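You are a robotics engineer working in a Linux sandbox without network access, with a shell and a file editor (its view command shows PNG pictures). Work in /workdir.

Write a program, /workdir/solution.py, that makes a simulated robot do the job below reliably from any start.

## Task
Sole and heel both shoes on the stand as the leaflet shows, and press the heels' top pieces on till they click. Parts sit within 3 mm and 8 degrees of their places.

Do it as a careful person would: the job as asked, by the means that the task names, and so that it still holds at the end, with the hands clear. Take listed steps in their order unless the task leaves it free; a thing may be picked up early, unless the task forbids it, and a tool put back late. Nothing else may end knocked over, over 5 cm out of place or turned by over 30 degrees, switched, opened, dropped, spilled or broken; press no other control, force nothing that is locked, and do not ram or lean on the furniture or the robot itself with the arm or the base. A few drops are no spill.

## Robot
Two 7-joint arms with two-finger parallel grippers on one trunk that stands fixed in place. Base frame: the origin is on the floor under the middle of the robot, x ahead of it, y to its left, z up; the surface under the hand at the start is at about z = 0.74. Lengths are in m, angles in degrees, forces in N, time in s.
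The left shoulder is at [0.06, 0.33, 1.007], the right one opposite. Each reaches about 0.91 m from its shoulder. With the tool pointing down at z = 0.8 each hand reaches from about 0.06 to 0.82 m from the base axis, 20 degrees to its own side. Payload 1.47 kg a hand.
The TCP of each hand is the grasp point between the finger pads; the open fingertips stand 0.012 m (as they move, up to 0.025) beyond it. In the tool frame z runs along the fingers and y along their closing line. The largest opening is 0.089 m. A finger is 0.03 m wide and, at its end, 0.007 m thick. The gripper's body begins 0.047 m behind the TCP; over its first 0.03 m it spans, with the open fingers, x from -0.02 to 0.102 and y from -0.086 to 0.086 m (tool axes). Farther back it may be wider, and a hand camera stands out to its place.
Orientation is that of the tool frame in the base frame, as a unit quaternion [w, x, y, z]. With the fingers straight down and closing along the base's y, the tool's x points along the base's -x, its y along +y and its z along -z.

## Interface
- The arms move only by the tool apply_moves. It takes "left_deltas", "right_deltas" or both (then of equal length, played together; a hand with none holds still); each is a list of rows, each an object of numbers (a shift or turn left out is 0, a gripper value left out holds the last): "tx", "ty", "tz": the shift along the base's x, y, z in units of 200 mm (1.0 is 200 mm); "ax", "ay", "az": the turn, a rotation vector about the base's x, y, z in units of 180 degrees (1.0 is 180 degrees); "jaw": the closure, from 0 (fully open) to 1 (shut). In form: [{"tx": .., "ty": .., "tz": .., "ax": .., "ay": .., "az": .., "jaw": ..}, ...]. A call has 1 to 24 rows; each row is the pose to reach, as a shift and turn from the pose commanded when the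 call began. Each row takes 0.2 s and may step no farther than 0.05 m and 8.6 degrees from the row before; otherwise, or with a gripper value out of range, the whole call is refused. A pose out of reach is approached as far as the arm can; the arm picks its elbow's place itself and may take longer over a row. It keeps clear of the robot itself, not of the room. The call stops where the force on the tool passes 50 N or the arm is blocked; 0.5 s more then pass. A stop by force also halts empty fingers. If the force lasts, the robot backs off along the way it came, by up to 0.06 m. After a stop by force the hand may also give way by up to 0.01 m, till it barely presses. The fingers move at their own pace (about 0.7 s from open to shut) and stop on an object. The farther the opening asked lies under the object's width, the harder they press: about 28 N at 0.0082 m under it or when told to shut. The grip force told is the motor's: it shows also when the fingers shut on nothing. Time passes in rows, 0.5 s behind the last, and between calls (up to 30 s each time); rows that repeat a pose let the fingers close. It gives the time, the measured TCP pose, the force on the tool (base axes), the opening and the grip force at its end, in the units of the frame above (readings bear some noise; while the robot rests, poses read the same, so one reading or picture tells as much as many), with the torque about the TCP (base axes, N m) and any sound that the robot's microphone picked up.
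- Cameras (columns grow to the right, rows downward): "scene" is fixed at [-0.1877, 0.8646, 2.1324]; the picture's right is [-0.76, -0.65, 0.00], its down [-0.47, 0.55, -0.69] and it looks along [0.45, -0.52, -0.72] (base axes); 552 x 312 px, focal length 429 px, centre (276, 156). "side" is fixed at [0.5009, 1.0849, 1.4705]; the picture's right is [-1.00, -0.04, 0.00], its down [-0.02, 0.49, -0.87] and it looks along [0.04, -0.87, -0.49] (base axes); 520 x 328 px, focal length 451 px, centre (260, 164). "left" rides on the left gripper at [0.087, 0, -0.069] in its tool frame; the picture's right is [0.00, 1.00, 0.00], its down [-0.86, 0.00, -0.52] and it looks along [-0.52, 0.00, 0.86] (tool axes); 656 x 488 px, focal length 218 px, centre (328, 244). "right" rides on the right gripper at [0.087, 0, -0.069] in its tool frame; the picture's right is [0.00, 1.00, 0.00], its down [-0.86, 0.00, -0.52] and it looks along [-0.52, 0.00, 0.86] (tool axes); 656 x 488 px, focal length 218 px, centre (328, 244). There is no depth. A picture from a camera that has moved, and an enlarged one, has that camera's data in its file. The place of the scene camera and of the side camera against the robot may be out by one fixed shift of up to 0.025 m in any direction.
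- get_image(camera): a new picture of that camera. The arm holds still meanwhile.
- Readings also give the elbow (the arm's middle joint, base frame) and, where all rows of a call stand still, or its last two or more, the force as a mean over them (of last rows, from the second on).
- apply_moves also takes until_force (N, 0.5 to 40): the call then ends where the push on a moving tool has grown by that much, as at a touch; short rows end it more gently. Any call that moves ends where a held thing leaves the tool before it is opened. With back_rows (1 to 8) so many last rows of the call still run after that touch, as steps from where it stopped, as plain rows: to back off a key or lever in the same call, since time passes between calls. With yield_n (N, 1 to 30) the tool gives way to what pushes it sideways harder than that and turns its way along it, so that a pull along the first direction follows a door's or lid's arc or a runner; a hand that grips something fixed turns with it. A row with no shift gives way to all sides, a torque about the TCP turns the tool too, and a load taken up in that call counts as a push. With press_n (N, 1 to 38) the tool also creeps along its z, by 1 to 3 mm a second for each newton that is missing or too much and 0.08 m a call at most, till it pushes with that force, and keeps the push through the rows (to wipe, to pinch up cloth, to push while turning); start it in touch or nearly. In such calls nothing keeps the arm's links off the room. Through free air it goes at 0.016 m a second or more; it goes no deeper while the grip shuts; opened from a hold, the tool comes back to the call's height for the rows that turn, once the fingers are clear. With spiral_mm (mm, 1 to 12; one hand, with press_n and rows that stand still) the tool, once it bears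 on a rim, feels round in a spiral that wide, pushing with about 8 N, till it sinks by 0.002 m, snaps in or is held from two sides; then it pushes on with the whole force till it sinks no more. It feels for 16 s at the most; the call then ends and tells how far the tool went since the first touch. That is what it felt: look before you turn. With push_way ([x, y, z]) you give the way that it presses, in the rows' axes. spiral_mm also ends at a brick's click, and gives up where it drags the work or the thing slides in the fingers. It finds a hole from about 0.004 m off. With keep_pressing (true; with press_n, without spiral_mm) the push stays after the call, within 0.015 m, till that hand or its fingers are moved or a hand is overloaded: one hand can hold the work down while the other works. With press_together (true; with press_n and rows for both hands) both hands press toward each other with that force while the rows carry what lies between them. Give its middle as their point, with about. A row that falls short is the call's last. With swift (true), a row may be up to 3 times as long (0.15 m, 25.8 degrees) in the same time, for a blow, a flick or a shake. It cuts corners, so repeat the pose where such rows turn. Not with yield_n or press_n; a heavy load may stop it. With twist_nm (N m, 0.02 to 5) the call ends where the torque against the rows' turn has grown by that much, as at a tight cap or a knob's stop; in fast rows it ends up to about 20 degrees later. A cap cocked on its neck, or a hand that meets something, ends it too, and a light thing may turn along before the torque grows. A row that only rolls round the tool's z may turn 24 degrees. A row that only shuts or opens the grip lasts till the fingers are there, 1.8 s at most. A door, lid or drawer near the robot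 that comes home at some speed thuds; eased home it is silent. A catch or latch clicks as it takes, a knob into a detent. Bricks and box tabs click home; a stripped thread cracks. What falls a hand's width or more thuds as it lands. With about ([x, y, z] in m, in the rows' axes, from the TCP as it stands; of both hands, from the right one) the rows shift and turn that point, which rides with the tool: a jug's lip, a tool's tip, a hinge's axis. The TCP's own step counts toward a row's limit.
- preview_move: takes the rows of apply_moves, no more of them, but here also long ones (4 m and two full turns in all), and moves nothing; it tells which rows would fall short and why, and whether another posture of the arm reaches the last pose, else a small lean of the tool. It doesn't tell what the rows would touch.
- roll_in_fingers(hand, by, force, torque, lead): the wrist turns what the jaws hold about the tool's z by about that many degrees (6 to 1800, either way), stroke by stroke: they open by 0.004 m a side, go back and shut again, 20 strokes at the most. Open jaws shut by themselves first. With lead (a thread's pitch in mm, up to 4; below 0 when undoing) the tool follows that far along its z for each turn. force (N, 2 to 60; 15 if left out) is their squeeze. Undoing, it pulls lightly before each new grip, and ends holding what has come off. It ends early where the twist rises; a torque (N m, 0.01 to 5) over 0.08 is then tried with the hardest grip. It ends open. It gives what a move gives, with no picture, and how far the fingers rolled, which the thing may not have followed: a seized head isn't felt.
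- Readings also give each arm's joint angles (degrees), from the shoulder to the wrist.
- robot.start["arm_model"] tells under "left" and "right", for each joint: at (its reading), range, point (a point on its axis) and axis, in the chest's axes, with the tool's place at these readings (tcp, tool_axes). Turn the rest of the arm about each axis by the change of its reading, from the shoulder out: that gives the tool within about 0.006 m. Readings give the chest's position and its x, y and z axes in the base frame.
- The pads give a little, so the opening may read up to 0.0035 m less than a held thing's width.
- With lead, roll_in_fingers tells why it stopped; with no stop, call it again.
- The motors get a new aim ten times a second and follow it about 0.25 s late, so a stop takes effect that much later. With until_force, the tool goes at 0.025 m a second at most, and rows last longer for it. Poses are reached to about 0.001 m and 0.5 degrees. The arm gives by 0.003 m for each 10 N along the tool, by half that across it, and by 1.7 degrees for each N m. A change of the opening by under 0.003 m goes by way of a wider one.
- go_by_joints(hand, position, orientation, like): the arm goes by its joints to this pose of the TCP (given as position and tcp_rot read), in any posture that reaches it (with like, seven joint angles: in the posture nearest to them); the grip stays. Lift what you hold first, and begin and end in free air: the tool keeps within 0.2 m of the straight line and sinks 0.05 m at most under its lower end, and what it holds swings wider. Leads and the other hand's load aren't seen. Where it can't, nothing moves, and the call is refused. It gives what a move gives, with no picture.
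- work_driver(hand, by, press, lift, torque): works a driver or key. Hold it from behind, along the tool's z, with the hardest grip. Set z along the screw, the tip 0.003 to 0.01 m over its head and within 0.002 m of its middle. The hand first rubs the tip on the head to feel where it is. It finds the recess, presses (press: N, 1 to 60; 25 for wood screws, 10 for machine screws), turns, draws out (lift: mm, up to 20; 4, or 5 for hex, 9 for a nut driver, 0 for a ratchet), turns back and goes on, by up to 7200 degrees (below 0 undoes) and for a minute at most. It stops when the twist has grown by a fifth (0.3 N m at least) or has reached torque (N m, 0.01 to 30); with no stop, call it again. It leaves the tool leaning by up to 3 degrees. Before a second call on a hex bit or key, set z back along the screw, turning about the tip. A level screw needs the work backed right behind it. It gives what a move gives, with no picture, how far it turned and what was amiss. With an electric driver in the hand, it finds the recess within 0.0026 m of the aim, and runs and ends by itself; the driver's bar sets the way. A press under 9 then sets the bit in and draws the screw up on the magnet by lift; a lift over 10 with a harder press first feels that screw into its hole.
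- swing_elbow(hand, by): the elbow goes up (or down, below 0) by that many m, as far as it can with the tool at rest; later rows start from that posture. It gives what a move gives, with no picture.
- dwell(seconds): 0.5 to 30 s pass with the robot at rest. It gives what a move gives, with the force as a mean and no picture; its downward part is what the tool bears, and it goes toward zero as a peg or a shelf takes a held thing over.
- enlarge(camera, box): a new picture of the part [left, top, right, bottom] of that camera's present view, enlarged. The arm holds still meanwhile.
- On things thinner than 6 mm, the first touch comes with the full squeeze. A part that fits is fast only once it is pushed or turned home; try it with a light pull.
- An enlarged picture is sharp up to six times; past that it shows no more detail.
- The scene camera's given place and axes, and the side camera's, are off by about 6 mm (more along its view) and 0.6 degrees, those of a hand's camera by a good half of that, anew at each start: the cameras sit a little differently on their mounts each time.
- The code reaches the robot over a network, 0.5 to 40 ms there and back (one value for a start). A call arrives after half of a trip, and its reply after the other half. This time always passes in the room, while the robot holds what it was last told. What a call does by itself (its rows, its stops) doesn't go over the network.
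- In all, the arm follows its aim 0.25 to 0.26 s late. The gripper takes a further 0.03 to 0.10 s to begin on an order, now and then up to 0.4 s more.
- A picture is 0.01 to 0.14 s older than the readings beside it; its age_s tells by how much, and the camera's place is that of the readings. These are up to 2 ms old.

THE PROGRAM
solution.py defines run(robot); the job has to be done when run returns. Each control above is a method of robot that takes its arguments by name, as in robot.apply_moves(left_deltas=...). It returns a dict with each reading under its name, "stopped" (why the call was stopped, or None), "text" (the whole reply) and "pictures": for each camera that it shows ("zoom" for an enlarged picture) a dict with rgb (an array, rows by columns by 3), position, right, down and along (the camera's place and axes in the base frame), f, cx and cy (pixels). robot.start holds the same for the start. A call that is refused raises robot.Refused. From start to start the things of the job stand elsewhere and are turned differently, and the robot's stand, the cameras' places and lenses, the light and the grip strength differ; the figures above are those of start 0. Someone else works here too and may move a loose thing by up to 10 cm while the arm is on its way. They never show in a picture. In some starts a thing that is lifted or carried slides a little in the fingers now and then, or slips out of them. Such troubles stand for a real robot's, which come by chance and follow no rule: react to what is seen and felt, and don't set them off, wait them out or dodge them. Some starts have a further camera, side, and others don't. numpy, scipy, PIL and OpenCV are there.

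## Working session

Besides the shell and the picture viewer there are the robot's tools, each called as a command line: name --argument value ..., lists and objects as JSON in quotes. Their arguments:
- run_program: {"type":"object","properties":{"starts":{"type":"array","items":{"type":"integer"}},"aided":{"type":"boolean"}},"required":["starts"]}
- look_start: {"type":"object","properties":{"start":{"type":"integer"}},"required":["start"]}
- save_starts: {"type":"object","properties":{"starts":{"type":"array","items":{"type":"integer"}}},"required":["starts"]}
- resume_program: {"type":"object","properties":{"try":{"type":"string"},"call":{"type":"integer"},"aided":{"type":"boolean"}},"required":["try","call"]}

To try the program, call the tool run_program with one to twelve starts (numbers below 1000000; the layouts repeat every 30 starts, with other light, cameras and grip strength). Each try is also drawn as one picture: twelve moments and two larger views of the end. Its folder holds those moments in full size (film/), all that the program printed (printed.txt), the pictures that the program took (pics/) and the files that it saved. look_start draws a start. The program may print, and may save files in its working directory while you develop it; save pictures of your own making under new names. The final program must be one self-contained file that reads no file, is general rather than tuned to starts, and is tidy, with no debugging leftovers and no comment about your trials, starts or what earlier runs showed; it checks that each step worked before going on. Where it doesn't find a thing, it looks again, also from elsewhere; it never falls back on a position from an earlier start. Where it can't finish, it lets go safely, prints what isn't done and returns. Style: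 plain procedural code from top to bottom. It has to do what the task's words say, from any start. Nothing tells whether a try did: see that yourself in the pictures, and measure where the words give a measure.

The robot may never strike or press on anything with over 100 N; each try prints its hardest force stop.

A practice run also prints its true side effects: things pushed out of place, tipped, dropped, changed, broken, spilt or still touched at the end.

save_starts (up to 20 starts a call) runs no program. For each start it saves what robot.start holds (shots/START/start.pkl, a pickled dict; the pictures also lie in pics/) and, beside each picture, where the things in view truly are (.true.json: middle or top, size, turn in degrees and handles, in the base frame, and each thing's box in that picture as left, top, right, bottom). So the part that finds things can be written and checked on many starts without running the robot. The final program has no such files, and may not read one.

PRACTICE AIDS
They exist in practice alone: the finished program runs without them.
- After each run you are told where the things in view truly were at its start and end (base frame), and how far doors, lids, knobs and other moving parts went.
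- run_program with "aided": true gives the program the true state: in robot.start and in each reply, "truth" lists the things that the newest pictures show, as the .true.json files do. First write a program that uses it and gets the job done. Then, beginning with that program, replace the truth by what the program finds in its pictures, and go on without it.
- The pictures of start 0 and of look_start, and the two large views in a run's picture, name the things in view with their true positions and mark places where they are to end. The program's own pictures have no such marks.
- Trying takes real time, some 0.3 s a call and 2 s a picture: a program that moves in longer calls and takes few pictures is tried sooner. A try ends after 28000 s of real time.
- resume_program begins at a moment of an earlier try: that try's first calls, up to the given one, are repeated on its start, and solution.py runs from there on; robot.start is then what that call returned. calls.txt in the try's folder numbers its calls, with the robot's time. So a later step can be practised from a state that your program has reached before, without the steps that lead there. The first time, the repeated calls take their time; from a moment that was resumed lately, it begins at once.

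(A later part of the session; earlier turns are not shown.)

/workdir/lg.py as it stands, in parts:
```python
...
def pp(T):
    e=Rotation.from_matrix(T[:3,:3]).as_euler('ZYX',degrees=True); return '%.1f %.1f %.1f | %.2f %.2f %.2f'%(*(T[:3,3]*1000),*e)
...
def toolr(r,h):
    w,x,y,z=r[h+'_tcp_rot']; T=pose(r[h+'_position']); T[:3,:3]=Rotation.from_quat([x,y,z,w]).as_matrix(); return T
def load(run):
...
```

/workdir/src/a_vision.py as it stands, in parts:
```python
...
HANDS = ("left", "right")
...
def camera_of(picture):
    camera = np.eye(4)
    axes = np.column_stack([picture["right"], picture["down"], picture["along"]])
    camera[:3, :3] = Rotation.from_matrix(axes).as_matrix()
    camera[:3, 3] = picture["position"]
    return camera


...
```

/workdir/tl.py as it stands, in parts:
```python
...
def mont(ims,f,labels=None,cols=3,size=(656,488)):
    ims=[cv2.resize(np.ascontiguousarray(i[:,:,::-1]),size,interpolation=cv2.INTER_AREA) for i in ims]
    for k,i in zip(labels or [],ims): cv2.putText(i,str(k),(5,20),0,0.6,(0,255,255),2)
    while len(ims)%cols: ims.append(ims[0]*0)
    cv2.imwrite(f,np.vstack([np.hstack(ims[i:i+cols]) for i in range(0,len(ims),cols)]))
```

```bash
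cd /workdir && cat src/b_robot.py && cat src/z_dev.py && cat lg.py tl.py
```

```text
# ---------------------------------------------------------------- moving

def command(arm, control, **arguments):
    reply = getattr(arm["job"]["robot"], control)(**arguments)
    arm["job"]["reading"].update(reply)
    return reply


def read(arm, name):
    return arm["job"]["reading"][arm["hand"] + "_" + name]


def tool_of(arm):
    w, x, y, z = read(arm, "tcp_rot")
    tool = pose(read(arm, "position"))
    tool[:3, :3] = Rotation.from_quat([x, y, z, w]).as_matrix()
    return tool


def pointing(position, yaw=0.0, lean=0.0, roll=0.0):
    """The tool pointing down with its camera ahead; lean swings the fingertips forward."""
    return pose(position, yaw, -lean, 180 + roll)


def stretch(arm, tool):
    """The distance from the shoulder to the wrist at this pose of the tool."""
    wrist = tool[:3, 3] - 0.247 * tool[:3, 2] - arm["shoulder"]
    along = wrist @ tool[:3, 2]
    return np.hypot(along, np.sqrt(wrist @ wrist - along ** 2) - 0.076)


def within_reach(arm, tool):
    while stretch(arm, tool) > EASY_STRETCH:
        way = arm["shoulder"][:2] - tool[:2, 3]
        tool = shifted(tool, *(0.004 * way / np.linalg.norm(way)))
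    return tool


def jaw_for(opening):
    return float(np.clip(1 - opening / FULL_OPENING, 0, 1))


def move(arm, goal, opening=None, speed=0.15, **options):
    """One straight move that starts and ends softly. Gives why it was stopped, or None."""
    start = tool_of(arm)
    shift = goal[:3, 3] - start[:3, 3]
    turn = Rotation.from_matrix(goal[:3, :3] @ start[:3, :3].T).as_rotvec(degrees=True)
    if np.linalg.norm(turn) > 110 or np.linalg.norm(shift) > 0.6:
        middle = nudged(start, difference(start, goal) / 2)
        return move(arm, middle, opening, speed, **options) or move(arm, goal, opening, speed, **options)
    count = int(min(max(np.linalg.norm(shift) / (0.2 * speed), np.linalg.norm(turn) / 5.5) + 2, 22))
    shares = np.arange(1, count + 1) / count
    if "until_force" not in options:
        shares = np.r_[shares ** 2 * (3 - 2 * shares), 1]
    rows = [dict(zip(("tx", "ty", "tz", "ax", "ay", "az"), (share * np.r_[shift / 0.2, turn / 180]).tolist()))
            for share in shares]
    if opening is not None:
        rows[0]["jaw"] = jaw_for(opening)
    return command(arm, "apply_moves", **{arm["hand"] + "_deltas": rows}, **options)["stopped"]


def settle(arm, goal, opening=None):
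    """Moves till the tool is at the goal to a fraction of a millimetre."""
    for _ in range(4):
        if move(arm, goal, opening, speed=0.08):
            return False
        error = difference(tool_of(arm), goal)
        if np.linalg.norm(error[:3]) < 0.3 * MM and np.linalg.norm(error[3:]) < np.radians(0.25):
            break
        opening = None
    return np.linalg.norm(error[:3]) < 1.5 * MM


def set_fingers(arm, opening):
    command(arm, "apply_moves", **{arm["hand"] + "_deltas": [{"jaw": jaw_for(opening)}] * 2})


def travel(arm, goal, opening=None):
    """Goes to the goal by way of a height at which the hand and its load clear the heel pins."""
    start = tool_of(arm)
    height = arm["welt"] + PIN_HEIGHT + 0.06
    stops = [goal]
    if np.linalg.norm(goal[:2, 3] - start[:2, 3]) > 0.04:
        stops = [within_reach(arm, shifted(end, z=height - end[2, 3])) for end in (start, goal)
                 if end[2, 3] < height - 0.005] + stops
    for stop in stops:
        stopped = move(arm, stop, opening)
        if stopped:
            return stopped
        opening = None
    return None


def turn_camera_ahead(arm):
    """Rolls the hand so that its camera is on the far side, where the wrist joint has most room."""
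    sense = np.sign(arm["job"]["robot"].start["arm_model"][arm["hand"]]["axis"][6][2])
    turn = min(-yaw_of(tool_of(arm)) + np.array([-360, 0, 360]),
               key=lambda angle: abs(read(arm, "joint angles")[6] + sense * angle))
    count = int(abs(turn) / 18) + 1
    command(arm, "apply_moves",
            **{arm["hand"] + "_deltas": [{"az": turn / 180 * (i + 1) / count} for i in range(count)]})


def park(arm):
    travel(arm, pointing((0.50, arm["shoulder"][1], arm["welt"] + 0.15), lean=5))


# ---------------------------------------------------------------- looking

def look(arm, points=None, margin=0.0):
    """A picture from the hand's camera, enlarged round the given points if there are any."""
    hand, whole = arm["hand"], arm["job"]["robot"].start["pictures"][arm["hand"]]
    if points is None:
        picture = command(arm, "get_image", camera=hand)["pictures"][hand]
    else:
        size = np.array(whole["rgb"].shape[1::-1])
        view = {"camera": tool_of(arm) @ arm["camera"], "f": whole["f"], "centre": (whole["cx"], whole["cy"])}
        pixels, depth = project(view, arm["mount"], points)
        border = (margin * whole["f"] / depth)[:, None]
        low, high = (pixels - border).min(0).clip(0, size), (pixels + border).max(0).clip(0, size)
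        half = size * np.clip(((high - low) / size).max(), 0.2, 0.95) / 2
        middle = np.clip((low + high) / 2, half, size - half)
        box = np.round(np.r_[middle - half, middle + half]).astype(int).tolist()
        picture = command(arm, "enlarge", camera=hand, box=box)["pictures"]["zoom"]
    return make_view(picture, arm["camera"], read(arm, "grip_width"))


def look_at(arm, shape, placed, margin):
    return look(arm, carry(placed, shape["rim"]), margin)


def search(arm, view, shape, heights, centre, radius):
    """The pose of the thing as this picture shows it, or None."""
    for height in heights:
        found = []
        for guess, _ in candidates(view, arm["mount"], shape, height, centre, radius):
            placed, _, (share,) = fit([view], arm["mount"], shape, guess, (6, 4, 3, 2, 1, 1),
                                      leeway=(20, 20, 10, 3, 3, 20))
            if share > 0.6 and is_coloured_as(arm, view, shape, placed):
                found.append((share, placed))
        if found:
            return max(found, key=lambda item: item[0])[1]
    return None


def is_coloured_as(arm, view, shape, placed):
    tints = face_tint(view, arm["mount"], shape, placed)
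    return tints is not None and colour_misfit(tints, shape["name"]) < 1.1


def survey(arm, x, y):
    travel(arm, within_reach(arm, pointing((x, y * np.sign(arm["shoulder"][1]), TABLE_Z + 0.33), lean=25)),
           FULL_OPENING)
    return look(arm)


def find_shoe(arm):
    """Finds this hand's shoe, and the camera's true place on the hand from several views of it."""
    shoe = arm["shapes"]["shoe"]
    for x, y in SURVEYS:
        arm["overview"] = survey(arm, x, y)
        heights = arm["welt"] + np.array([0, 0.02, -0.02])
        placed = search(arm, arm["overview"], shoe, heights, (0.58, 0.0), 0.25)
        if placed is None:
            continue
        views = []
        for yaw, lean, roll, back in CALIBRATION_VIEWS:
            tool = placed @ pointing((0.07, 0, 0), yaw, lean, roll)
            move(arm, within_reach(arm, nudged(tool, np.array([-0.035, 0, -back, 0, 0, 0]))))
            views.append(look_at(arm, shoe, placed, 0.015))
        placed, mount, shares = fit(views, arm["mount"], shoe, pose(placed[:3, 3], yaw_of(placed)),
                                    (8, 8, 5, 3, 2, 1, 1, 0.7), (20, 20, 20, 0.05, 0.05, 30), calibrate=True)
        note("shoe", placed, np.round(mount[:3] / MM, 2), np.round(np.degrees(mount[3:]), 2), np.round(shares, 2))
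        if sorted(shares)[1] > 0.55:
            arm.update(shoe=placed, mount=mount, welt=placed[2, 3])
            return True
    return False


def find_part(arm, shape, near=None):
    """Looks for a part: from where the hand is, then over the table from several places."""
    heights = arm["welt"] - SHOE_HEIGHT + shape["thickness"] + np.array([0.012, 0.0])
    if near is not None:
        placed = search(arm, look(arm), shape, heights, near[:2, 3], 0.13)
        if placed is not None:
            return placed
    for x, y in SURVEYS:
        arm["overview"] = survey(arm, x, y)
        placed = search(arm, arm["overview"], shape, heights, arm["overview"]["camera"][:2, 3] + (0.06, 0), 0.28)
        if placed is not None:
            return placed
    return None


# ---------------------------------------------------------------- picking and placing

def grip_on(shape, lean):
    """The tool's pose in the part's frame, with the fingertips just short of its underside."""
    short = (3.0 if shape["name"] in STEPS[:2] else 1.5) * MM
    tips = pointing((0.015 * np.sin(np.radians(lean)), 0,
                     short - shape["thickness"] + 0.015 * np.sin(np.radians(abs(lean)))), lean=lean)
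    return nudged(tips, np.array([0, 0, -fingertip_reach(width_of(shape)), 0, 0, 0]))


def width_of(shape):
    return np.ptp(shape["rim"][np.abs(shape["rim"][:, 0]) < 0.015, 1])


def choose_lean(arm, shape, placed):
    """Far parts are taken with the hand leaning back, for reach and to keep off the leaflet."""
    seat = arm["shoe"] @ shape["seat"]
    least = np.interp(np.linalg.norm(placed[:2, 3] - arm["shoulder"][:2]), (0.52, 0.62), (0, 18))
    leans = np.arange(least * np.cos(np.radians(yaw_of(placed))), 31, 2.0)
    needs = [max(stretch(arm, shifted(place @ grip_on(shape, lean), z=0.04)) for place in (placed, seat))
             for lean in leans]
    return leans[np.argmin(np.maximum(needs, EASY_STRETCH))]


def upright(arm, shape, placed):
    """The shank is the same from both ends: take the end that points the shoe's way."""
    if shape["name"] == "shank" and placed[:3, 0] @ arm["shoe"][:3, 0] < 0:
        return placed @ pose(yaw=180)
    return placed


def measure(arm, views, shape, guess):
    """The exact pose of a part that lies near the guess, or None if a view doesn't bear it out."""
    placed, _, shares = fit(views, arm["mount"], shape, guess, (4, 3, 2, 1, 0.7))
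    if slope_of(placed) < 3:
        placed, _, shares = fit(views, arm["mount"], shape, pose(placed[:3, 3], yaw_of(placed)), (1, 0.7, 0.7),
                                leeway=(20, 20, 20, 0.1, 0.1, 30))
    note("measure", placed, np.round(shares, 2))
    return placed if min(shares) > 0.6 and is_coloured_as(arm, views[-1], shape, placed) else None


def pick(arm, shape, placed):
    """Takes up the part that was seen at this pose. Gives its pose in the tool's frame, or None."""
    placed = upright(arm, shape, placed)
    grip, width = grip_on(shape, choose_lean(arm, shape, placed)), width_of(shape)
    if travel(arm, within_reach(arm, shifted(placed @ grip, z=0.10)), FULL_OPENING):
        return None
    views = [look_at(arm, shape, placed, 0.015)]
    placed = measure(arm, views, shape, placed)
    if placed is None or move(arm, shifted(placed @ grip, z=0.035)):
        return None
    views.append(look_at(arm, shape, placed, 0.008))
    placed = measure(arm, views, shape, placed)
    if placed is None or not settle(arm, shifted(placed @ grip, z=0.016), width + 0.012):
        return None
    stopped = move(arm, placed @ grip, until_force=5)
    note("down", stopped, difference(placed @ grip, tool_of(arm))[:3] / MM, read(arm, "grip_width"))
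    if not stopped:
        set_fingers(arm, 0)
    held = np.linalg.inv(tool_of(arm)) @ placed
    note("grip", width, read(arm, "grip_width"), read(arm, "finger_force"), read(arm, "contact_force"))
    if stopped or abs(read(arm, "grip_width") - width) > 0.005:
        set_fingers(arm, width + 0.012)
        held = None
    move(arm, shifted(tool_of(arm), z=0.03), speed=0.05)
    return held


def see_in_hand(arm, shape, held):
    """Measures how the part sits in the fingers."""
    view = look_at(arm, shape, tool_of(arm) @ held, 0.012)
    placed, _, (share,) = fit([view], arm["mount"], shape, view["tool"] @ held, (3, 2, 1, 0.7, 0.7),
                              leeway=(3, 2, 1, 1, 3, 5))
    change = difference(view["tool"] @ held, placed)
    note("in hand", np.round(change[:3] / MM, 2), np.round(np.degrees(change[3:]), 2), share, read(arm, "grip_width"))
    return np.linalg.inv(view["tool"]) @ placed if share > 0.6 else None


def entry_height(shape):
    """How far over its seat the part's underside meets the pins, the pegs or the welt."""
    underside = shape["seat"][2, 3] - shape["thickness"]
    return {"shank": 0.007, "cork filler": 0.0}.get(shape["name"], PIN_HEIGHT) - underside


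def place(arm, shape, held):
    seat = arm["shoe"] @ shape["seat"]
    entry = entry_height(shape)
    over = shifted(seat @ np.linalg.inv(held), z=PIN_HEIGHT + 0.03 - shape["seat"][2, 3] + shape["thickness"])
    note("travel", travel(arm, within_reach(arm, over)))
    held = see_in_hand(arm, shape, held)
    if held is None:
        return False
    goal = seat @ np.linalg.inv(held)
    ok = settle(arm, shifted(goal, z=entry + 0.005))
    note("over", ok, difference(shifted(seat, z=entry + 0.005), tool_of(arm) @ held)[:3] / MM, read(arm, "joint angles"))
    stopped = move(arm, shifted(goal, z=-0.001), until_force=8)
    note("set", stopped, difference(seat, tool_of(arm) @ held)[:3] / MM, read(arm, "contact_force"))
    set_fingers(arm, width_of(shape) + 0.012)
    move(arm, shifted(tool_of(arm), z=0.03), speed=0.05)
    return True


def check(arm, shape):
    seat = arm["shoe"] @ shape["seat"]
    tool = shifted(tool_of(arm), z=arm["welt"] + PIN_HEIGHT + 0.06 - tool_of(arm)[2, 3])
    move(arm, within_reach(arm, tool), FULL_OPENING)
    placed = measure(arm, [look_at(arm, shape, seat, 0.012)], shape, seat)
    if placed is not None:
        change = difference(seat, placed)
        note("check", np.round(change[:3] / MM, 2), np.round(np.degrees(change[3:]), 2))
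    return placed


def press(arm, shape):
    seat = arm["shoe"] @ shape["seat"]
    tool = seat @ pointing((0, 0, fingertip_reach(0)))
    settle(arm, shifted(tool, z=0.012), 0)
    note("touch", move(arm, shifted(tool, z=-0.003), until_force=4), difference(tool, tool_of(arm))[:3] / MM)
    for force in (15, 25, 35):
        reply = command(arm, "apply_moves", **{arm["hand"] + "_deltas": [{}] * 6}, press_n=force)
        note("press", force, difference(tool, tool_of(arm))[:3] / MM, read(arm, "contact_force"), reply["text"])
    move(arm, shifted(tool_of(arm), z=0.03), speed=0.05)


def make_arm(job, hand):
    arm = {"job": job, "hand": hand, "shapes": make_shapes(hand), "mount": np.zeros(6),
           "welt": TABLE_Z + SHOE_HEIGHT}
    start = job["robot"].start
    arm["shoulder"] = np.add(start["chest position"], start["arm_model"][hand]["point"][0])
    arm["camera"] = np.linalg.inv(tool_of(arm)) @ camera_of(start["pictures"][hand])
    return arm


def run(robot):
    job = {"robot": robot, "reading": dict(robot.start)}
    arms = [make_arm(job, hand) for hand in HANDS]
    for arm in arms:
        turn_camera_ahead(arm)
    park(arms[1])
    for arm in arms:
        if not find_shoe(arm):
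            return
        park(arm)
    for name in STEPS:
        for arm in arms:
            shape = arm["shapes"][name]
            note("=====", arm["hand"], name)
            heights = arm["welt"] - SHOE_HEIGHT + shape["thickness"] + np.array([0.012, 0.0])
            placed = search(arm, arm["overview"], shape, heights, arm["overview"]["camera"][:2, 3] + (0.06, 0), 0.28)
            for _ in range(3):
                if placed is None:
                    placed = find_part(arm, shape)
                if placed is None:
                    return
                note("found", placed)
                held = pick(arm, shape, placed)
                if held is not None:
                    break
                placed = find_part(arm, shape, placed)
            if held is None or not place(arm, shape, held):
                return
            check(arm, shape)
            if name == "top piece":
                press(arm, shape)
                check(arm, shape)
            park(arm)


import pickle as _pickle, time as _time
_LOG = []
_STATE = {"n": 0, "t": 0}


def note(*items):
    out = []
    for item in items:
        if isinstance(item, np.ndarray) and item.shape == (4, 4):
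            e = Rotation.from_matrix(item[:3, :3]).as_euler("ZYX", degrees=True)
            out.append("[%.1f %.1f %.1f | %.1f %.1f %.1f]" % (*(item[:3, 3] * 1000), *e))
        elif isinstance(item, np.ndarray):
            out.append(str(np.round(item, 2).tolist()))
        elif isinstance(item, float):
            out.append("%.4g" % item)
        else:
            out.append(str(item))
    print("#%d %.0fs" % (_STATE["n"], _STATE["t"]), *out)
    _LOG.append(("note", _STATE["n"], items))


_command, _run = command, run


def command(arm, control, **arguments):
    reply = _command(arm, control, **arguments)
    _STATE["n"] += 1
    _STATE["t"] = reply.get("time_s", _STATE["t"])
    slim = {k: v for k, v in reply.items() if k != "pictures"}
    slim["pictures"] = {c: {k: (cv2.imencode(".png", v)[1] if k == "rgb" else v) for k, v in p.items()}
                        for c, p in reply.get("pictures", {}).items()}
    _LOG.append(("call", _STATE["n"], arm["hand"], control, arguments, slim))
    known = ("time_s", "left", "right", "chest")
    extra = [l for l in reply["text"].splitlines() if not l.startswith(known) and "times;" not in l and l != "taken"]
    if extra:
        note("TEXT", extra)
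    return reply


def run(robot):
    try:
        _run(robot)
    finally:
        _pickle.dump(_LOG, open("log.pkl", "wb"))
        print("cpu", _time.process_time())
import sys,time,json,pickle; sys.path.insert(0,'src')
import numpy as np, cv2
from tl import *
exec(open('src/a_vision.py').read())
def pp(T):
    e=Rotation.from_matrix(T[:3,:3]).as_euler('ZYX',degrees=True); return '%.1f %.1f %.1f | %.2f %.2f %.2f'%(*(T[:3,3]*1000),*e)
SH={h:make_shapes(h) for h in HANDS}
def toolr(r,h):
    w,x,y,z=r[h+'_tcp_rot']; T=pose(r[h+'_position']); T[:3,:3]=Rotation.from_quat([x,y,z,w]).as_matrix(); return T
def load(run):
    import glob
    d=glob.glob('runs/%03d_*'%run)[0]
    L=pickle.load(open(d+'/log.pkl','rb')); views={}; last={}; notes=[]; calls={}
    cams={}
    for e in L:
        if e[0]=='note': notes.append(e[1:]); continue
        if e[0]=='cams': cams=e[1]; continue
        _,n,h,c,a,r=e; last.update(r); calls[n]=(h,c,a,r)
        for k,p in r['pictures'].items():
            p=dict(p); p['rgb']=cv2.imdecode(p['rgb'],1)
            cam=cams.get(h)
            if cam is None: cam=np.linalg.inv(toolr(last,h))@camera_of(p)
            v=make_view(p,cam,last[h+'_grip_width']); v['hand']=h; v['rgb']=p['rgb']; v['read']=toolr(last,h); views[n]=v
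    return views,notes,calls
def draw(v,mount,shape,T,gain=1.2):
    im=np.clip(v['rgb']*gain,0,255).astype(np.uint8).copy()
    e=find_edges(v,mount,shape,T,MM)
    if e is None: return im
    m=misses(v,mount,T,e); uv=project(v,mount,carry(T,e[0]))[0]
    for p,a,w,s in zip(uv,m,e[4],e[3]): cv2.circle(im,(int(p[0]*16),int(p[1]*16)),20,(0,255,0) if w>0 and abs(a)<max(0.4e-3,.7*s) else (255,0,0) if w>0 else (0,0,255),-1,cv2.LINE_AA,4)
    return im
def mounts(notes):
    M=[n[1] for n in notes if isinstance(n[1][0],str) and n[1][0]=='shoe']
    return {h:(np.r_[m[2]*1e-3,np.radians(m[3])],m[1]) for h,m in zip(HANDS,M[-2:])}
import pickle,cv2,numpy as np
def mont(ims,f,labels=None,cols=3,size=(656,488)):
    ims=[cv2.resize(np.ascontiguousarray(i[:,:,::-1]),size,interpolation=cv2.INTER_AREA) for i in ims]
    for k,i in zip(labels or [],ims): cv2.putText(i,str(k),(5,20),0,0.6,(0,255,255),2)
    while len(ims)%cols: ims.append(ims[0]*0)
    cv2.imwrite(f,np.vstack([np.hstack(ims[i:i+cols]) for i in range(0,len(ims),cols)]))
```

```bash
cd /workdir && cat solution.py | tail -80; cat runs/010_start6/printed.txt | cut -c1-260
```

```text
    return placed


def press(arm, shape):
    seat = arm["shoe"] @ shape["seat"]
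    tool = seat @ pointing((0, 0, fingertip_reach(0)))
    settle(arm, shifted(tool, z=0.012), 0)
    note("touch", move(arm, shifted(tool, z=-0.003), until_force=4), difference(tool, tool_of(arm))[:3] / MM)
    for force in (15, 25, 35):
        reply = command(arm, "apply_moves", **{arm["hand"] + "_deltas": [{}] * 6}, press_n=force)
        note("press", force, difference(tool, tool_of(arm))[:3] / MM, read(arm, "contact_force"), reply["text"])
    move(arm, shifted(tool_of(arm), z=0.03), speed=0.05)


def make_arm(job, hand):
    arm = {"job": job, "hand": hand, "shapes": make_shapes(hand), "mount": np.zeros(6),
           "welt": TABLE_Z + SHOE_HEIGHT}
    start = job["robot"].start
    arm["shoulder"] = np.add(start["chest position"], start["arm_model"][hand]["point"][0])
    arm["camera"] = np.linalg.inv(tool_of(arm)) @ camera_of(start["pictures"][hand])
    return arm


def run(robot):
    job = {"robot": robot, "reading": dict(robot.start)}
    arms = [make_arm(job, hand) for hand in HANDS]
    for arm in arms:
        turn_camera_ahead(arm)
    park(arms[1])
    for arm in arms:
        if not find_shoe(arm):
            return
        park(arm)
    for name in STEPS:
        for arm in arms:
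            shape = arm["shapes"][name]
            note("=====", arm["hand"], name)
            heights = arm["welt"] - SHOE_HEIGHT + shape["thickness"] + np.array([0.012, 0.0])
            placed = search(arm, arm["overview"], shape, heights, arm["overview"]["camera"][:2, 3] + (0.06, 0), 0.28)
            for _ in range(3):
                if placed is None:
                    placed = find_part(arm, shape)
                if placed is None:
                    return
                note("found", placed)
                held = pick(arm, shape, placed)
                if held is not None:
                    break
                placed = find_part(arm, shape, placed)
            if held is None or not place(arm, shape, held):
                return
            check(arm, shape)
            if name == "top piece":
                press(arm, shape)
                check(arm, shape)
            park(arm)
def note(*a): pass
def run(robot):
    job = {"robot": robot, "reading": dict(robot.start)}
    arms = [make_arm(job, hand) for hand in HANDS]
    for arm in arms: turn_camera_ahead(arm)
    park(arms[1]); a=arms[0]
    def show(tag,goal):
        T=tool_of(a); d=difference(goal,T)
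        print(tag,job['reading']['time_s'],np.round((T[:3,3]-goal[:3,3])*1000,1),np.round(np.degrees(d[3:]),2),read(a,'joint angles'),read(a,'contact_force'))
    def test(goal,**k):
        move(a,goal,**k); show('move ',goal)
        for i in range(2): command(a,'dwell',seconds=0.5); show('  dw ',goal)
    g=pointing((0.6,0.2,1.0),0,10); test(g)
    g=pointing((0.65,-0.03,0.98),0,15); test(g)
    print(command(a,'swing_elbow',hand='left',by=0.3)['text'].splitlines()[-1]); show('swing',g)
    for d in [(0,0,0),(0,.001,0),(0,0,0),(0,0,-.02),(0,0,0),(.001,0,0),(0,-.0005,0)]:
        print('d',d); test(shifted(g,*d),speed=0.08)
    g=pointing((0.6,0.5,0.9),0,0); travel(a,g,0.05); 
    for w,lean in ((0.0,0),(0.06,0),(0.06,20)):
        g=pointing((0.6,0.5,0.78),0,lean); move(a,g,w); set_fingers(a,w)
        print(move(a,shifted(g,z=-0.03),until_force=3)); print('touch',w,lean,read(a,'grip_width'),read(a,'position'),read(a,'contact_force'),fingertip_reach(w))
        command(a,'dwell',seconds=0.5); print(read(a,'position'),read(a,'contact_force'))
        move(a,g)
    v=look(a); print(v['camera'][:3,3], tool_of(a)@np.array([0.0866,0,-0.0693,1]))
move  11.9 [-1.  -0.8 -1.2] [-0.14 -0.13  0.33] [-12.1, 8.9, 28.4, 104.7, -7.9, 58.0, 19.0] [0.9, -0.1, 0.8]
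  dw  12.9 [-1.1 -0.5 -1. ] [-0.14 -0.02  0.33] [-12.1, 8.8, 28.4, 104.8, -7.9, 58.0, 19.0] [0.2, -0.4, 0.1]
  dw  13.9 [-1.1 -0.5 -1. ] [-0.14 -0.02  0.33] [-12.1, 8.8, 28.4, 104.8, -7.9, 58.0, 19.0] [-0.4, 0.2, 1.4]
move  16.4 [0.2 2.  0.2] [ 0.01 -0.07 -0.11] [15.7, 38.2, 28.4, 68.6, -28.6, 66.7, 46.3] [0.5, -0.6, 0.4]
  dw  17.4 [-0.1  1.8  0.7] [ 0.01 -0.07 -0.11] [15.7, 38.2, 28.4, 68.7, -28.6, 66.7, 46.3] [0.5, -0.4, 0.0]
  dw  18.4 [-0.1  1.7  0.7] [ 0.01 -0.07 -0.11] [15.7, 38.2, 28.4, 68.7, -28.6, 66.7, 46.3] [-1.3, -0.5, -0.9]
chest axes: [[1.0, 0.0, 0.0], [0.0, 1.0, 0.0], [0.0, 0.0, 1.0]]
swing 19.4 [-0.3  1.4  0.8] [ 0.01 -0.07 -0.11] [24.2, 36.0, 14.7, 69.3, -19.0, 64.4, 42.0] [0.7, -0.7, 0.7]
d (0, 0, 0)
move  20.6 [ 1.3  0.4 -0.4] [ 0.01 -0.07 -0.11] [24.3, 36.5, 14.7, 68.5, -19.2, 64.6, 42.0] [-0.2, 0.2, 0.6]
  dw  21.6 [ 1.3  0.4 -0.4] [ 0.01 -0.07 -0.11] [24.3, 36.5, 14.7, 68.5, -19.2, 64.6, 42.0] [-0.8, 0.2, 0.1]
  dw  22.6 [ 1.3  0.4 -0.4] [ 0.01 -0.07 -0.11] [24.3, 36.5, 14.7, 68.5, -19.2, 64.6, 42.0] [-0.8, -0.9, 0.2]
d (0, 0.001, 0)
move  23.7 [ 0.  -0.4  0.7] [ 0.01 -0.07 -0.11] [24.3, 36.2, 14.7, 68.9, -19.1, 64.6, 42.0] [-0.5, -0.6, -0.3]
  dw  24.7 [ 0.  -0.5  0.7] [ 0.01 -0.07 -0.11] [24.3, 36.2, 14.7, 68.9, -19.1, 64.6, 42.0] [-0.4, 0.7, 0.1]
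  dw  25.7 [ 0.  -0.5  0.7] [ 0.01 -0.07 -0.11] [24.3, 36.2, 14.7, 68.9, -19.1, 64.6, 42.0] [0.7, -0.9, 0.1]
d (0, 0, 0)
move  26.8 [ 1.1 -0.7 -0.8] [0.17 0.29 0.48] [24.5, 36.4, 14.6, 68.9, -19.6, 64.2, 41.8] [-0.1, -0.3, -0.2]
  dw  27.8 [ 1.1 -0.7 -0.8] [0.17 0.29 0.48] [24.5, 36.4, 14.6, 68.9, -19.6, 64.2, 41.8] [0.0, 0.5, -0.1]
  dw  28.9 [ 1.1 -0.7 -0.8] [0.17 0.29 0.48] [24.5, 36.4, 14.6, 68.9, -19.6, 64.2, 41.8] [0.2, -0.4, -0.7]
d (0, 0, -0.02)
move  30.2 [-0.7 -1.   0.4] [ 0.01 -0.07 -0.11] [24.3, 36.6, 14.4, 71.6, -19.5, 61.5, 42.9] [1.1, -0.5, 0.3]
  dw  31.2 [-0.7 -1.1  0.5] [ 0.01 -0.07 -0.11] [24.3, 36.6, 14.4, 71.6, -19.5, 61.6, 42.9] [0.0, 0.5, -0.2]
  dw  32.2 [-0.7 -1.1  0.5] [ 0.01 -0.07 -0.11] [24.3, 36.6, 14.4, 71.6, -19.5, 61.6, 42.9] [0.9, -0.4, 0.0]
d (0, 0, 0)
move  33.5 [ 0.9  0.5 -0.7] [ 0.03 -0.05 -0.23] [24.4, 36.3, 14.5, 69.0, -19.0, 64.3, 42.0] [-0.2, 0.3, 0.3]
  dw  34.5 [ 0.9  0.6 -1.1] [ 0.01 -0.07 -0.11] [24.4, 36.3, 14.5, 69.0, -19.0, 64.3, 42.0] [0.0, 0.7, 0.0]
  dw  35.5 [ 0.9  0.6 -1. ] [ 0.01 -0.07 -0.11] [24.4, 36.3, 14.5, 69.0, -19.0, 64.3, 42.0] [0.5, -0.3, -0.3]
d (0.001, 0, 0)
move  36.6 [-0.4  0.5  0.2] [ 0.01 -0.07 -0.11] [24.4, 36.3, 14.5, 68.8, -19.0, 64.5, 42.0] [1.0, 0.1, 0.2]
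  dw  37.6 [-0.4  0.6  0.1] [ 0.01 -0.07 -0.11] [24.4, 36.3, 14.5, 68.8, -19.0, 64.5, 42.0] [-0.4, -0.2, -0.7]
  dw  38.7 [-0.4  0.6  0.1] [ 0.01 -0.07 -0.11] [24.4, 36.3, 14.5, 68.8, -19.0, 64.5, 42.0] [-0.1, -0.6, -0.4]
d (0, -0.0005, 0)
move  39.8 [-0.3 -1.1  0.1] [-0.26  0.06  0.2 ] [24.4, 36.1, 14.6, 69.2, -19.0, 64.0, 41.8] [-1.0, -0.3, 0.3]
  dw  40.8 [-0.1 -1.   0.3] [-0.26  0.06  0.2 ] [24.4, 36.1, 14.6, 69.2, -19.0, 64.0, 41.8] [0.2, 0.6, -0.1]
  dw  41.8 [-0.1 -1.   0.3] [-0.26  0.06  0.2 ] [24.4, 36.1, 14.6, 69.2, -19.0, 64.0, 41.8] [0.5, 0.7, 0.4]
stopped in row 3 (left hand): the force on the tool changed by as much as was asked; the commanded pose now lies on the row's line, as far along as the tool got
touch 0.0 0 0.0001 [0.6, 0.5013, 0.7644] [-1.0, -0.1, 1.4] 0.024258639865002145
[0.6, 0.5013, 0.7644] [0.5, 0.7, -0.1]
stopped in row 2 (left hand): the force on the tool changed by as much as was asked; the commanded pose now lies on the row's line, as far along as the tool got
touch 0.06 0 0.0601 [0.5991, 0.4999, 0.7613] [0.5, 0.8, 0.4] 0.02083306010855534
[0.5991, 0.5, 0.7613] [-0.1, -0.5, 0.2]
stopped in row 2 (left hand): the force on the tool changed by as much as was asked; the commanded pose now lies on the row's line, as far along as the tool got
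touch 0.06 20 0.0601 [0.601, 0.5012, 0.7651] [1.1, -0.3, -0.4] 0.02083306010855534
[0.6011, 0.5011, 0.7651] [0.3, 0.7, 0.9]
[0.6574 0.5001 0.8741] [0.65739627 0.50023376 0.87440841 1.        ]
```

```bash
cd /workdir && cat runs/009_start6/printed.txt | cut -c1-220; ls runs/009_start6 runs/009_start6/pics shots/6 shots/6/pics; cat t3.py; python3 - <<'E'
import json,glob
f=sorted(glob.glob('shots/6/**/*scene*.true.json',recursive=True))[0]
d=json.load(open(f)); print(json.dumps(d)[:3000])
E
```

```text
#15 29s shoe [589.8 -25.3 870.1 | 0.1 0.0 -0.0] [-2.97, -0.77, -6.57] [-0.25, -0.04, -0.08] [0.88, 0.89, 0.73, 0.83, 0.87]
#28 51s shoe [589.5 -145.1 871.7 | 0.1 -0.0 -0.0] [0.05, 3.34, -1.1] [-0.07, -0.24, 0.01] [0.85, 0.9, 0.88, 0.89, 0.94]
#29 54s ===== left shank
#29 54s found [794.6 329.2 756.0 | -174.3 -0.9 -0.0]
#32 60s measure [792.6 326.9 759.3 | 5.5 -0.0 -0.0] [1.0]
#34 61s measure [793.4 327.2 762.8 | 5.5 -3.2 1.7] [0.96, 0.85]
#39 67s down None [-0.27, -1.24, 0.8] 0.0266
#40 68s grip 0.015 0.0147 27.6 [0.5, -0.2, -0.2]
#43 76s travel None
#44 76s in hand [0.92, 1.3, -0.12] [-0.02, 0.02, -1.29] 0.4872 0.0147
cpu 8.442184904
runs/009_start6:
calls.txt
film
film.png
log.pkl
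pics
printed.txt
solution.py

runs/009_start6/pics:
000_left.json
000_left.png
000_right.json
000_right.png
000_scene.json
000_scene.png
000_side.json
000_side.png
007_left.json
007_left.png
010_zoom.json
010_zoom.png
012_zoom.json
012_zoom.png
015_zoom.json
015_zoom.png
017_zoom.json
017_zoom.png
020_zoom.json
020_zoom.png
024_right.json
024_right.png
026_zoom.json
026_zoom.png
029_zoom.json
029_zoom.png
031_zoom.json
031_zoom.png
034_zoom.json
034_zoom.png
036_zoom.json
036_zoom.png
042_zoom.json
042_zoom.png
044_zoom.json
044_zoom.png
057_zoom.json
057_zoom.png

shots/6:
pics
start.pkl

shots/6/pics:
000_left.json
000_left.png
000_left.true.json
000_right.json
000_right.png
000_right.true.json
000_scene.json
000_scene.png
000_scene.true.json
000_side.json
000_side.png
000_side.true.json
from lg import *
V,N,C=load(9); M=mounts(N)
for n,v in V.items(): d=np.linalg.inv(v['read'])@v['camera']; print(n,v['hand'],pp(d),v['f'])
print(C[34][3]['pictures']['zoom']['age_s'])
ks=[7,9,11,13,15]; ims=[draw(V[k],M['left'][0],SH['left']['shoe'],M['left'][1]) for k in ks]
ims+=[V[k]['rgb'] for k in (5,32,34,44)]
mont(ims,'v/m1.png')
for n in range(33,44):
    h,c,a,r=C[n]
    if c=='apply_moves': print(n,r['time_s'],len(a[h+'_deltas']),{k:round(x*200,2) for k,x in a[h+'_deltas'][-1].items() if k[0]=='t'},r[h+'_position'],r[h+'_joint angles'])
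{"time_s": 0.0, "things": [{"name": "blue shank", "centre": [0.708, -0.517, 0.757], "size": [0.078, 0.015, 0.006], "yaw": -10.0, "tilt": 0, "foot_top_z": [0.754, 0.76], "box": [339, 87, 356, 100]}, {"name": "right-foot cork filler", "centre": [0.598, -0.499, 0.757], "size": [0.077, 0.056, 0.006], "yaw": -10.0, "tilt": 0, "foot_top_z": [0.754, 0.76], "box": [362, 102, 382, 118]}, {"name": "right-foot treaded outsole", "centre": [0.635, -0.319, 0.758], "size": [0.244, 0.088, 0.008], "yaw": -10.0, "tilt": 0, "foot_top_z": [0.754, 0.762], "box": [308, 110, 361, 153]}, {"name": "cream heel lift", "centre": [0.662, -0.427, 0.758], "size": [0.062, 0.06, 0.009], "yaw": -10.0, "tilt": 0, "foot_top_z": [0.754, 0.763], "box": [332, 102, 353, 117]}, {"name": "brown heel lift", "centre": [0.501, -0.4, 0.758], "size": [0.061, 0.058, 0.009], "yaw": -10.0, "tilt": 0, "foot_top_z": [0.754, 0.763], "box": [365, 127, 387, 143]}, {"name": "orange heel lift", "centre": [0.745, -0.442, 0.758], "size": [0.059, 0.055, 0.009], "yaw": -10.0, "tilt": 0, "foot_top_z": [0.754, 0.763], "box": [317, 91, 336, 105]}, {"name": "red heel lift", "centre": [0.584, -0.414, 0.758], "size": [0.057, 0.052, 0.009], "yaw": -10.0, "tilt": 0, "foot_top_z": [0.754, 0.763], "box": [349, 114, 368, 129]}, {"name": "blue shank", "centre": [0.793, 0.328, 0.757], "size": [0.078, 0.015, 0.006], "yaw": 5.0, "tilt": 0, "foot_top_z": [0.754, 0.76], "box": [142, 218, 164, 236]}, {"name": "left-foot cork filler", "centre": [0.682, 0.318, 0.757], "size": [0.077, 0.056, 0.006], "yaw": 5.0, "tilt": 0, "foot_top_z": [0.754, 0.76], "box": [170, 240, 198, 259]}, {"name": "left-foot treaded outsole", "centre": [0.705, 0.136, 0.758], "size": [0.244, 0.088, 0.008], "yaw": 5.0, "tilt": 0, "foot_top_z": [0.754, 0.762], "box": [191, 180, 258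, 227]}, {"name": "cream heel lift", "centre": [0.659, 0.234, 0.758], "size": [0.062, 0.06, 0.009], "yaw": 5.0, "tilt": 0, "foot_top_z": [0.754, 0.763], "box": [194, 219, 221, 243]}, {"name": "brown heel lift", "centre": [0.823, 0.249, 0.758], "size": [0.061, 0.058, 0.009], "yaw": 5.0, "tilt": 0, "foot_top_z": [0.754, 0.763], "box": [154, 192, 179, 213]}, {"name": "orange heel lift", "centre": [0.579, 0.226, 0.758], "size": [0.059, 0.055, 0.009], "yaw": 5.0, "tilt": 0, "foot_top_z": [0.754, 0.763], "box": [216, 234, 242, 258]}, {"name": "red heel lift", "centre": [0.743, 0.242, 0.758], "size": [0.057, 0.052, 0.009], "yaw": 5.0, "tilt": 0, "foot_top_z": [0.754, 0.763], "box": [174, 205, 198, 226]}, {"name": "black heel top piece", "centre": [0.493, -0.48, 0.759], "size": [0.055, 0.05, 0.01], "yaw": -10.0, "tilt": 0, "foot_top_z": [0.754, 0.763], "box": [381, 119, 400, 131]}, {"name": "black heel top piece", "centre": [0.576, 0.308, 0.759], "size": [0.055, 0.05, 0.01], "yaw": 5.0, "tilt": 0, "foot_top_z": [0.754, 0.763], "box": [195, 256, 220, 280]}]}
```

```bash
cd /workdir && python3 - <<'E'
from lg import *
V,N,C=load(9)
print(list(V))
mont([V[k]['rgb'] for k in list(V)[-6:]],'v/a.png',list(V)[-6:],3)
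E
```

```text
[5, 7, 9, 11, 13, 15, 18, 20, 22, 24, 26, 28, 32, 34, 44]
```

View /workdir/v/a.png

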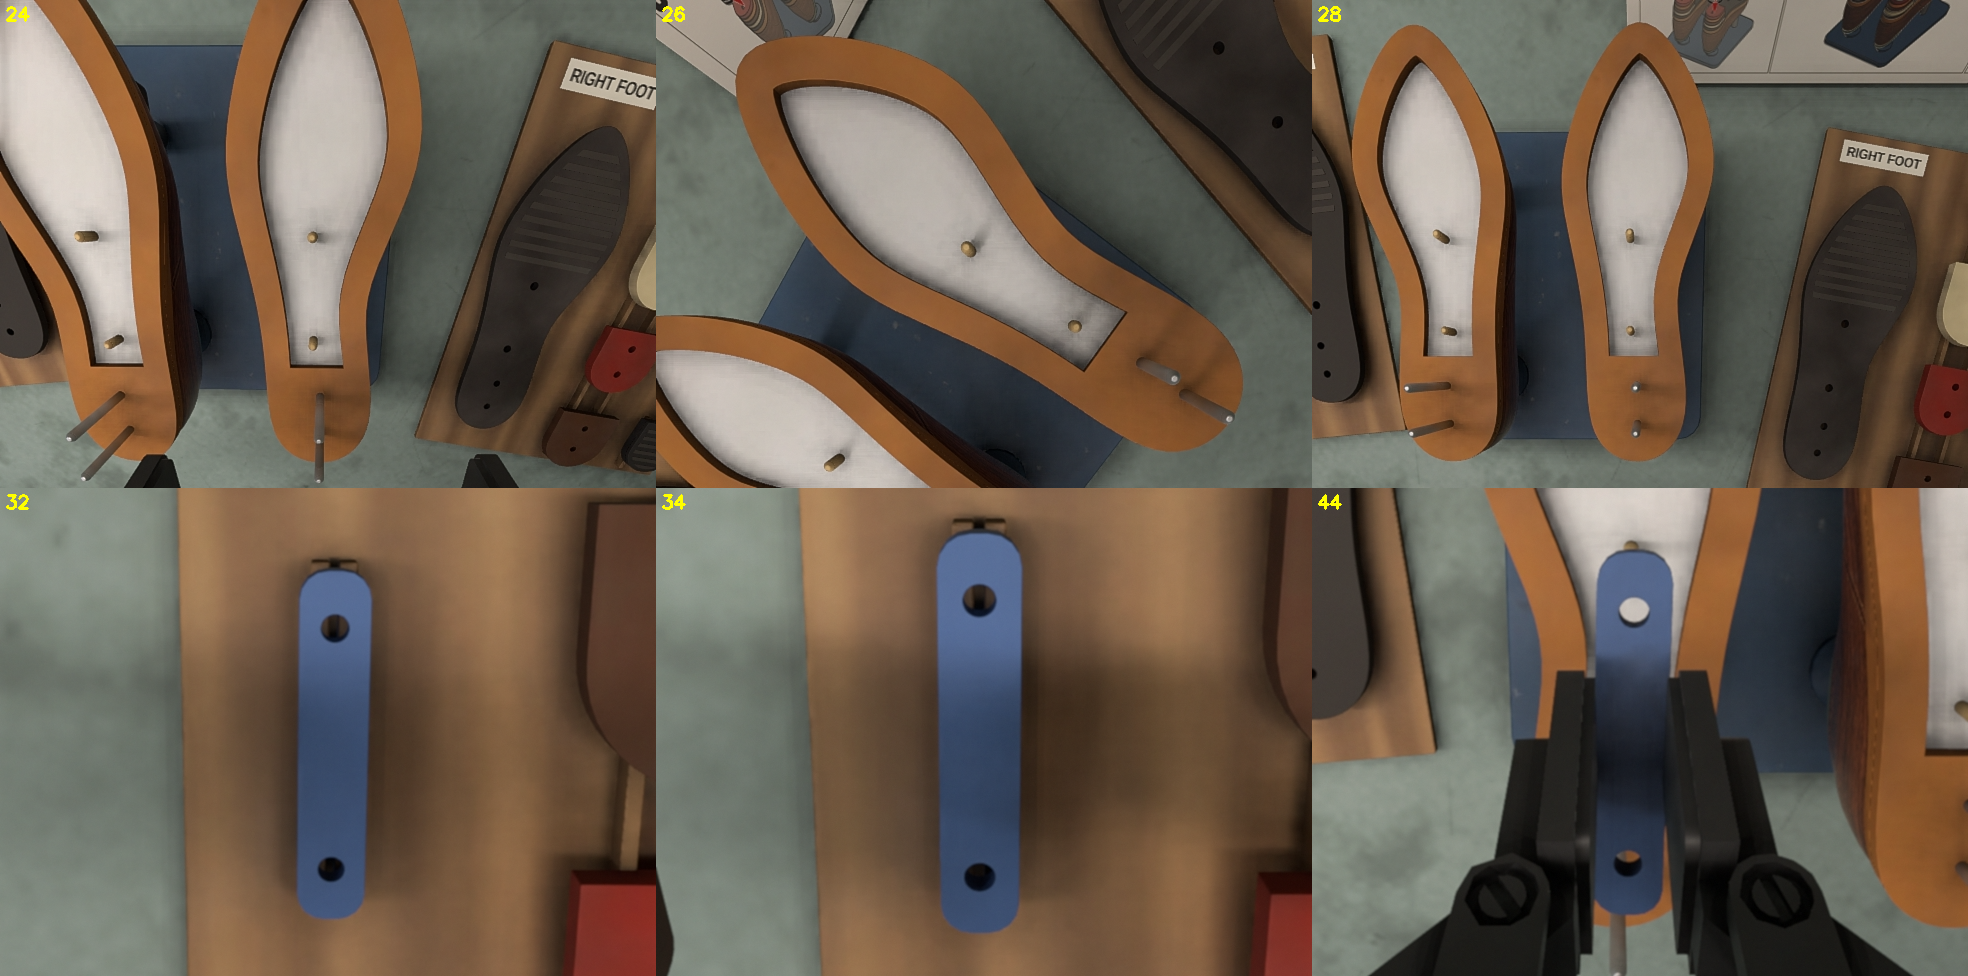

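```bash
cd /workdir && python3 - <<'E'
import json,glob,collections,pickle
import numpy as np
from lg import *
S=collections.Counter()
for s in range(30):
    seen={}
    for f in glob.glob('shots/%d/pics/*.true.json'%s):
        for t in json.load(open(f))['things']: seen[(t['name'],tuple(t['centre']))]=t
    for t in seen.values(): S[(t['name'],tuple(t['size']),tuple(t.get('foot_top_z',())))]+=1
    st=pickle.load(open('shots/%d/start.pkl'%s,'rb'))
    if s%3==0: print(s,st['chest position'],[pp(np.linalg.inv(toolr(st,h))@camera_of(st['pictures'][h]))+' f%.0f'%st['pictures'][h]['f'] for h in HANDS],len(seen))
for k,v in sorted(S.items()): print(k,v)
print(st.keys())
E
```

```text
0 [-0.0002, -0.0002, 1.007] ['87.0 -0.2 -68.6 | 89.96 0.02 -31.16 f218', '87.4 0.2 -69.7 | 90.07 -0.00 -31.13 f218'] 16
3 [0.0, -0.0, 1.007] ['86.8 0.1 -68.8 | 89.85 -0.03 -31.12 f218', '86.5 0.6 -69.8 | 89.86 -0.02 -31.13 f218'] 16
6 [-0.0, 0.0002, 1.0069] ['86.5 -0.3 -68.7 | 89.98 -0.01 -31.11 f218', '87.0 -0.4 -69.8 | 89.98 -0.06 -31.06 f218'] 16
9 [-0.0, -0.0, 1.007] ['86.5 0.3 -68.9 | 90.00 0.05 -31.21 f218', '86.3 -0.7 -69.7 | 89.87 0.06 -31.17 f218'] 16
12 [0.0002, 0.0, 1.0071] ['86.1 -0.1 -69.0 | 89.98 -0.09 -31.18 f218', '86.2 -0.5 -69.7 | 89.96 -0.07 -31.16 f218'] 16
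15 [0.0, 0.0001, 1.007] ['86.6 -0.4 -69.0 | 89.93 -0.03 -31.06 f218', '86.8 -0.3 -69.8 | 89.94 -0.05 -31.07 f218'] 16
18 [0.0001, -0.0, 1.007] ['86.8 0.0 -69.2 | 89.97 0.01 -31.21 f218', '86.5 0.5 -69.7 | 90.00 0.05 -31.20 f218'] 16
21 [-0.0001, -0.0001, 1.007] ['86.7 -0.4 -68.7 | 89.93 0.03 -31.13 f218', '87.3 -0.2 -69.7 | 89.89 0.03 -31.14 f218'] 16
24 [0.0001, -0.0, 1.0072] ['86.9 0.2 -69.0 | 90.04 -0.02 -31.24 f218', '86.6 0.4 -69.8 | 89.95 -0.06 -31.24 f218'] 16
27 [0.0003, -0.0001, 1.007] ['87.2 0.0 -68.6 | 89.94 0.04 -31.14 f218', '86.9 0.7 -69.7 | 89.93 0.04 -31.16 f218'] 16
('black heel top piece', (0.055, 0.05, 0.01), (0.754, 0.763)) 60
('blue shank', (0.078, 0.015, 0.006), (0.754, 0.76)) 60
('brown heel lift', (0.061, 0.058, 0.009), (0.754, 0.763)) 60
('cream heel lift', (0.062, 0.06, 0.009), (0.754, 0.763)) 60
('left-foot cork filler', (0.077, 0.056, 0.006), (0.754, 0.76)) 30
('left-foot treaded outsole', (0.244, 0.088, 0.008), (0.754, 0.762)) 30
('orange heel lift', (0.059, 0.055, 0.009), (0.754, 0.763)) 60
('red heel lift', (0.057, 0.052, 0.009), (0.754, 0.763)) 60
('right-foot cork filler', (0.077, 0.056, 0.006), (0.754, 0.76)) 30
('right-foot treaded outsole', (0.244, 0.088, 0.008), (0.754, 0.762)) 30
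dict_keys(['stopped', 'text', 'time_s', 'left_position', 'left_tcp_rot', 'left_contact_force', 'left_moment', 'left_grip_width', 'left_finger_force', 'left_joint angles', 'left_elbow', 'right_position', 'right_tcp_rot', 'right_contact_force', 'right_moment', 'right_grip_width', 'right_finger_force', 'right_joint angles', 'right_elbow', 'chest position', 'chest axes', 'pictures', 'arm_model'])
```

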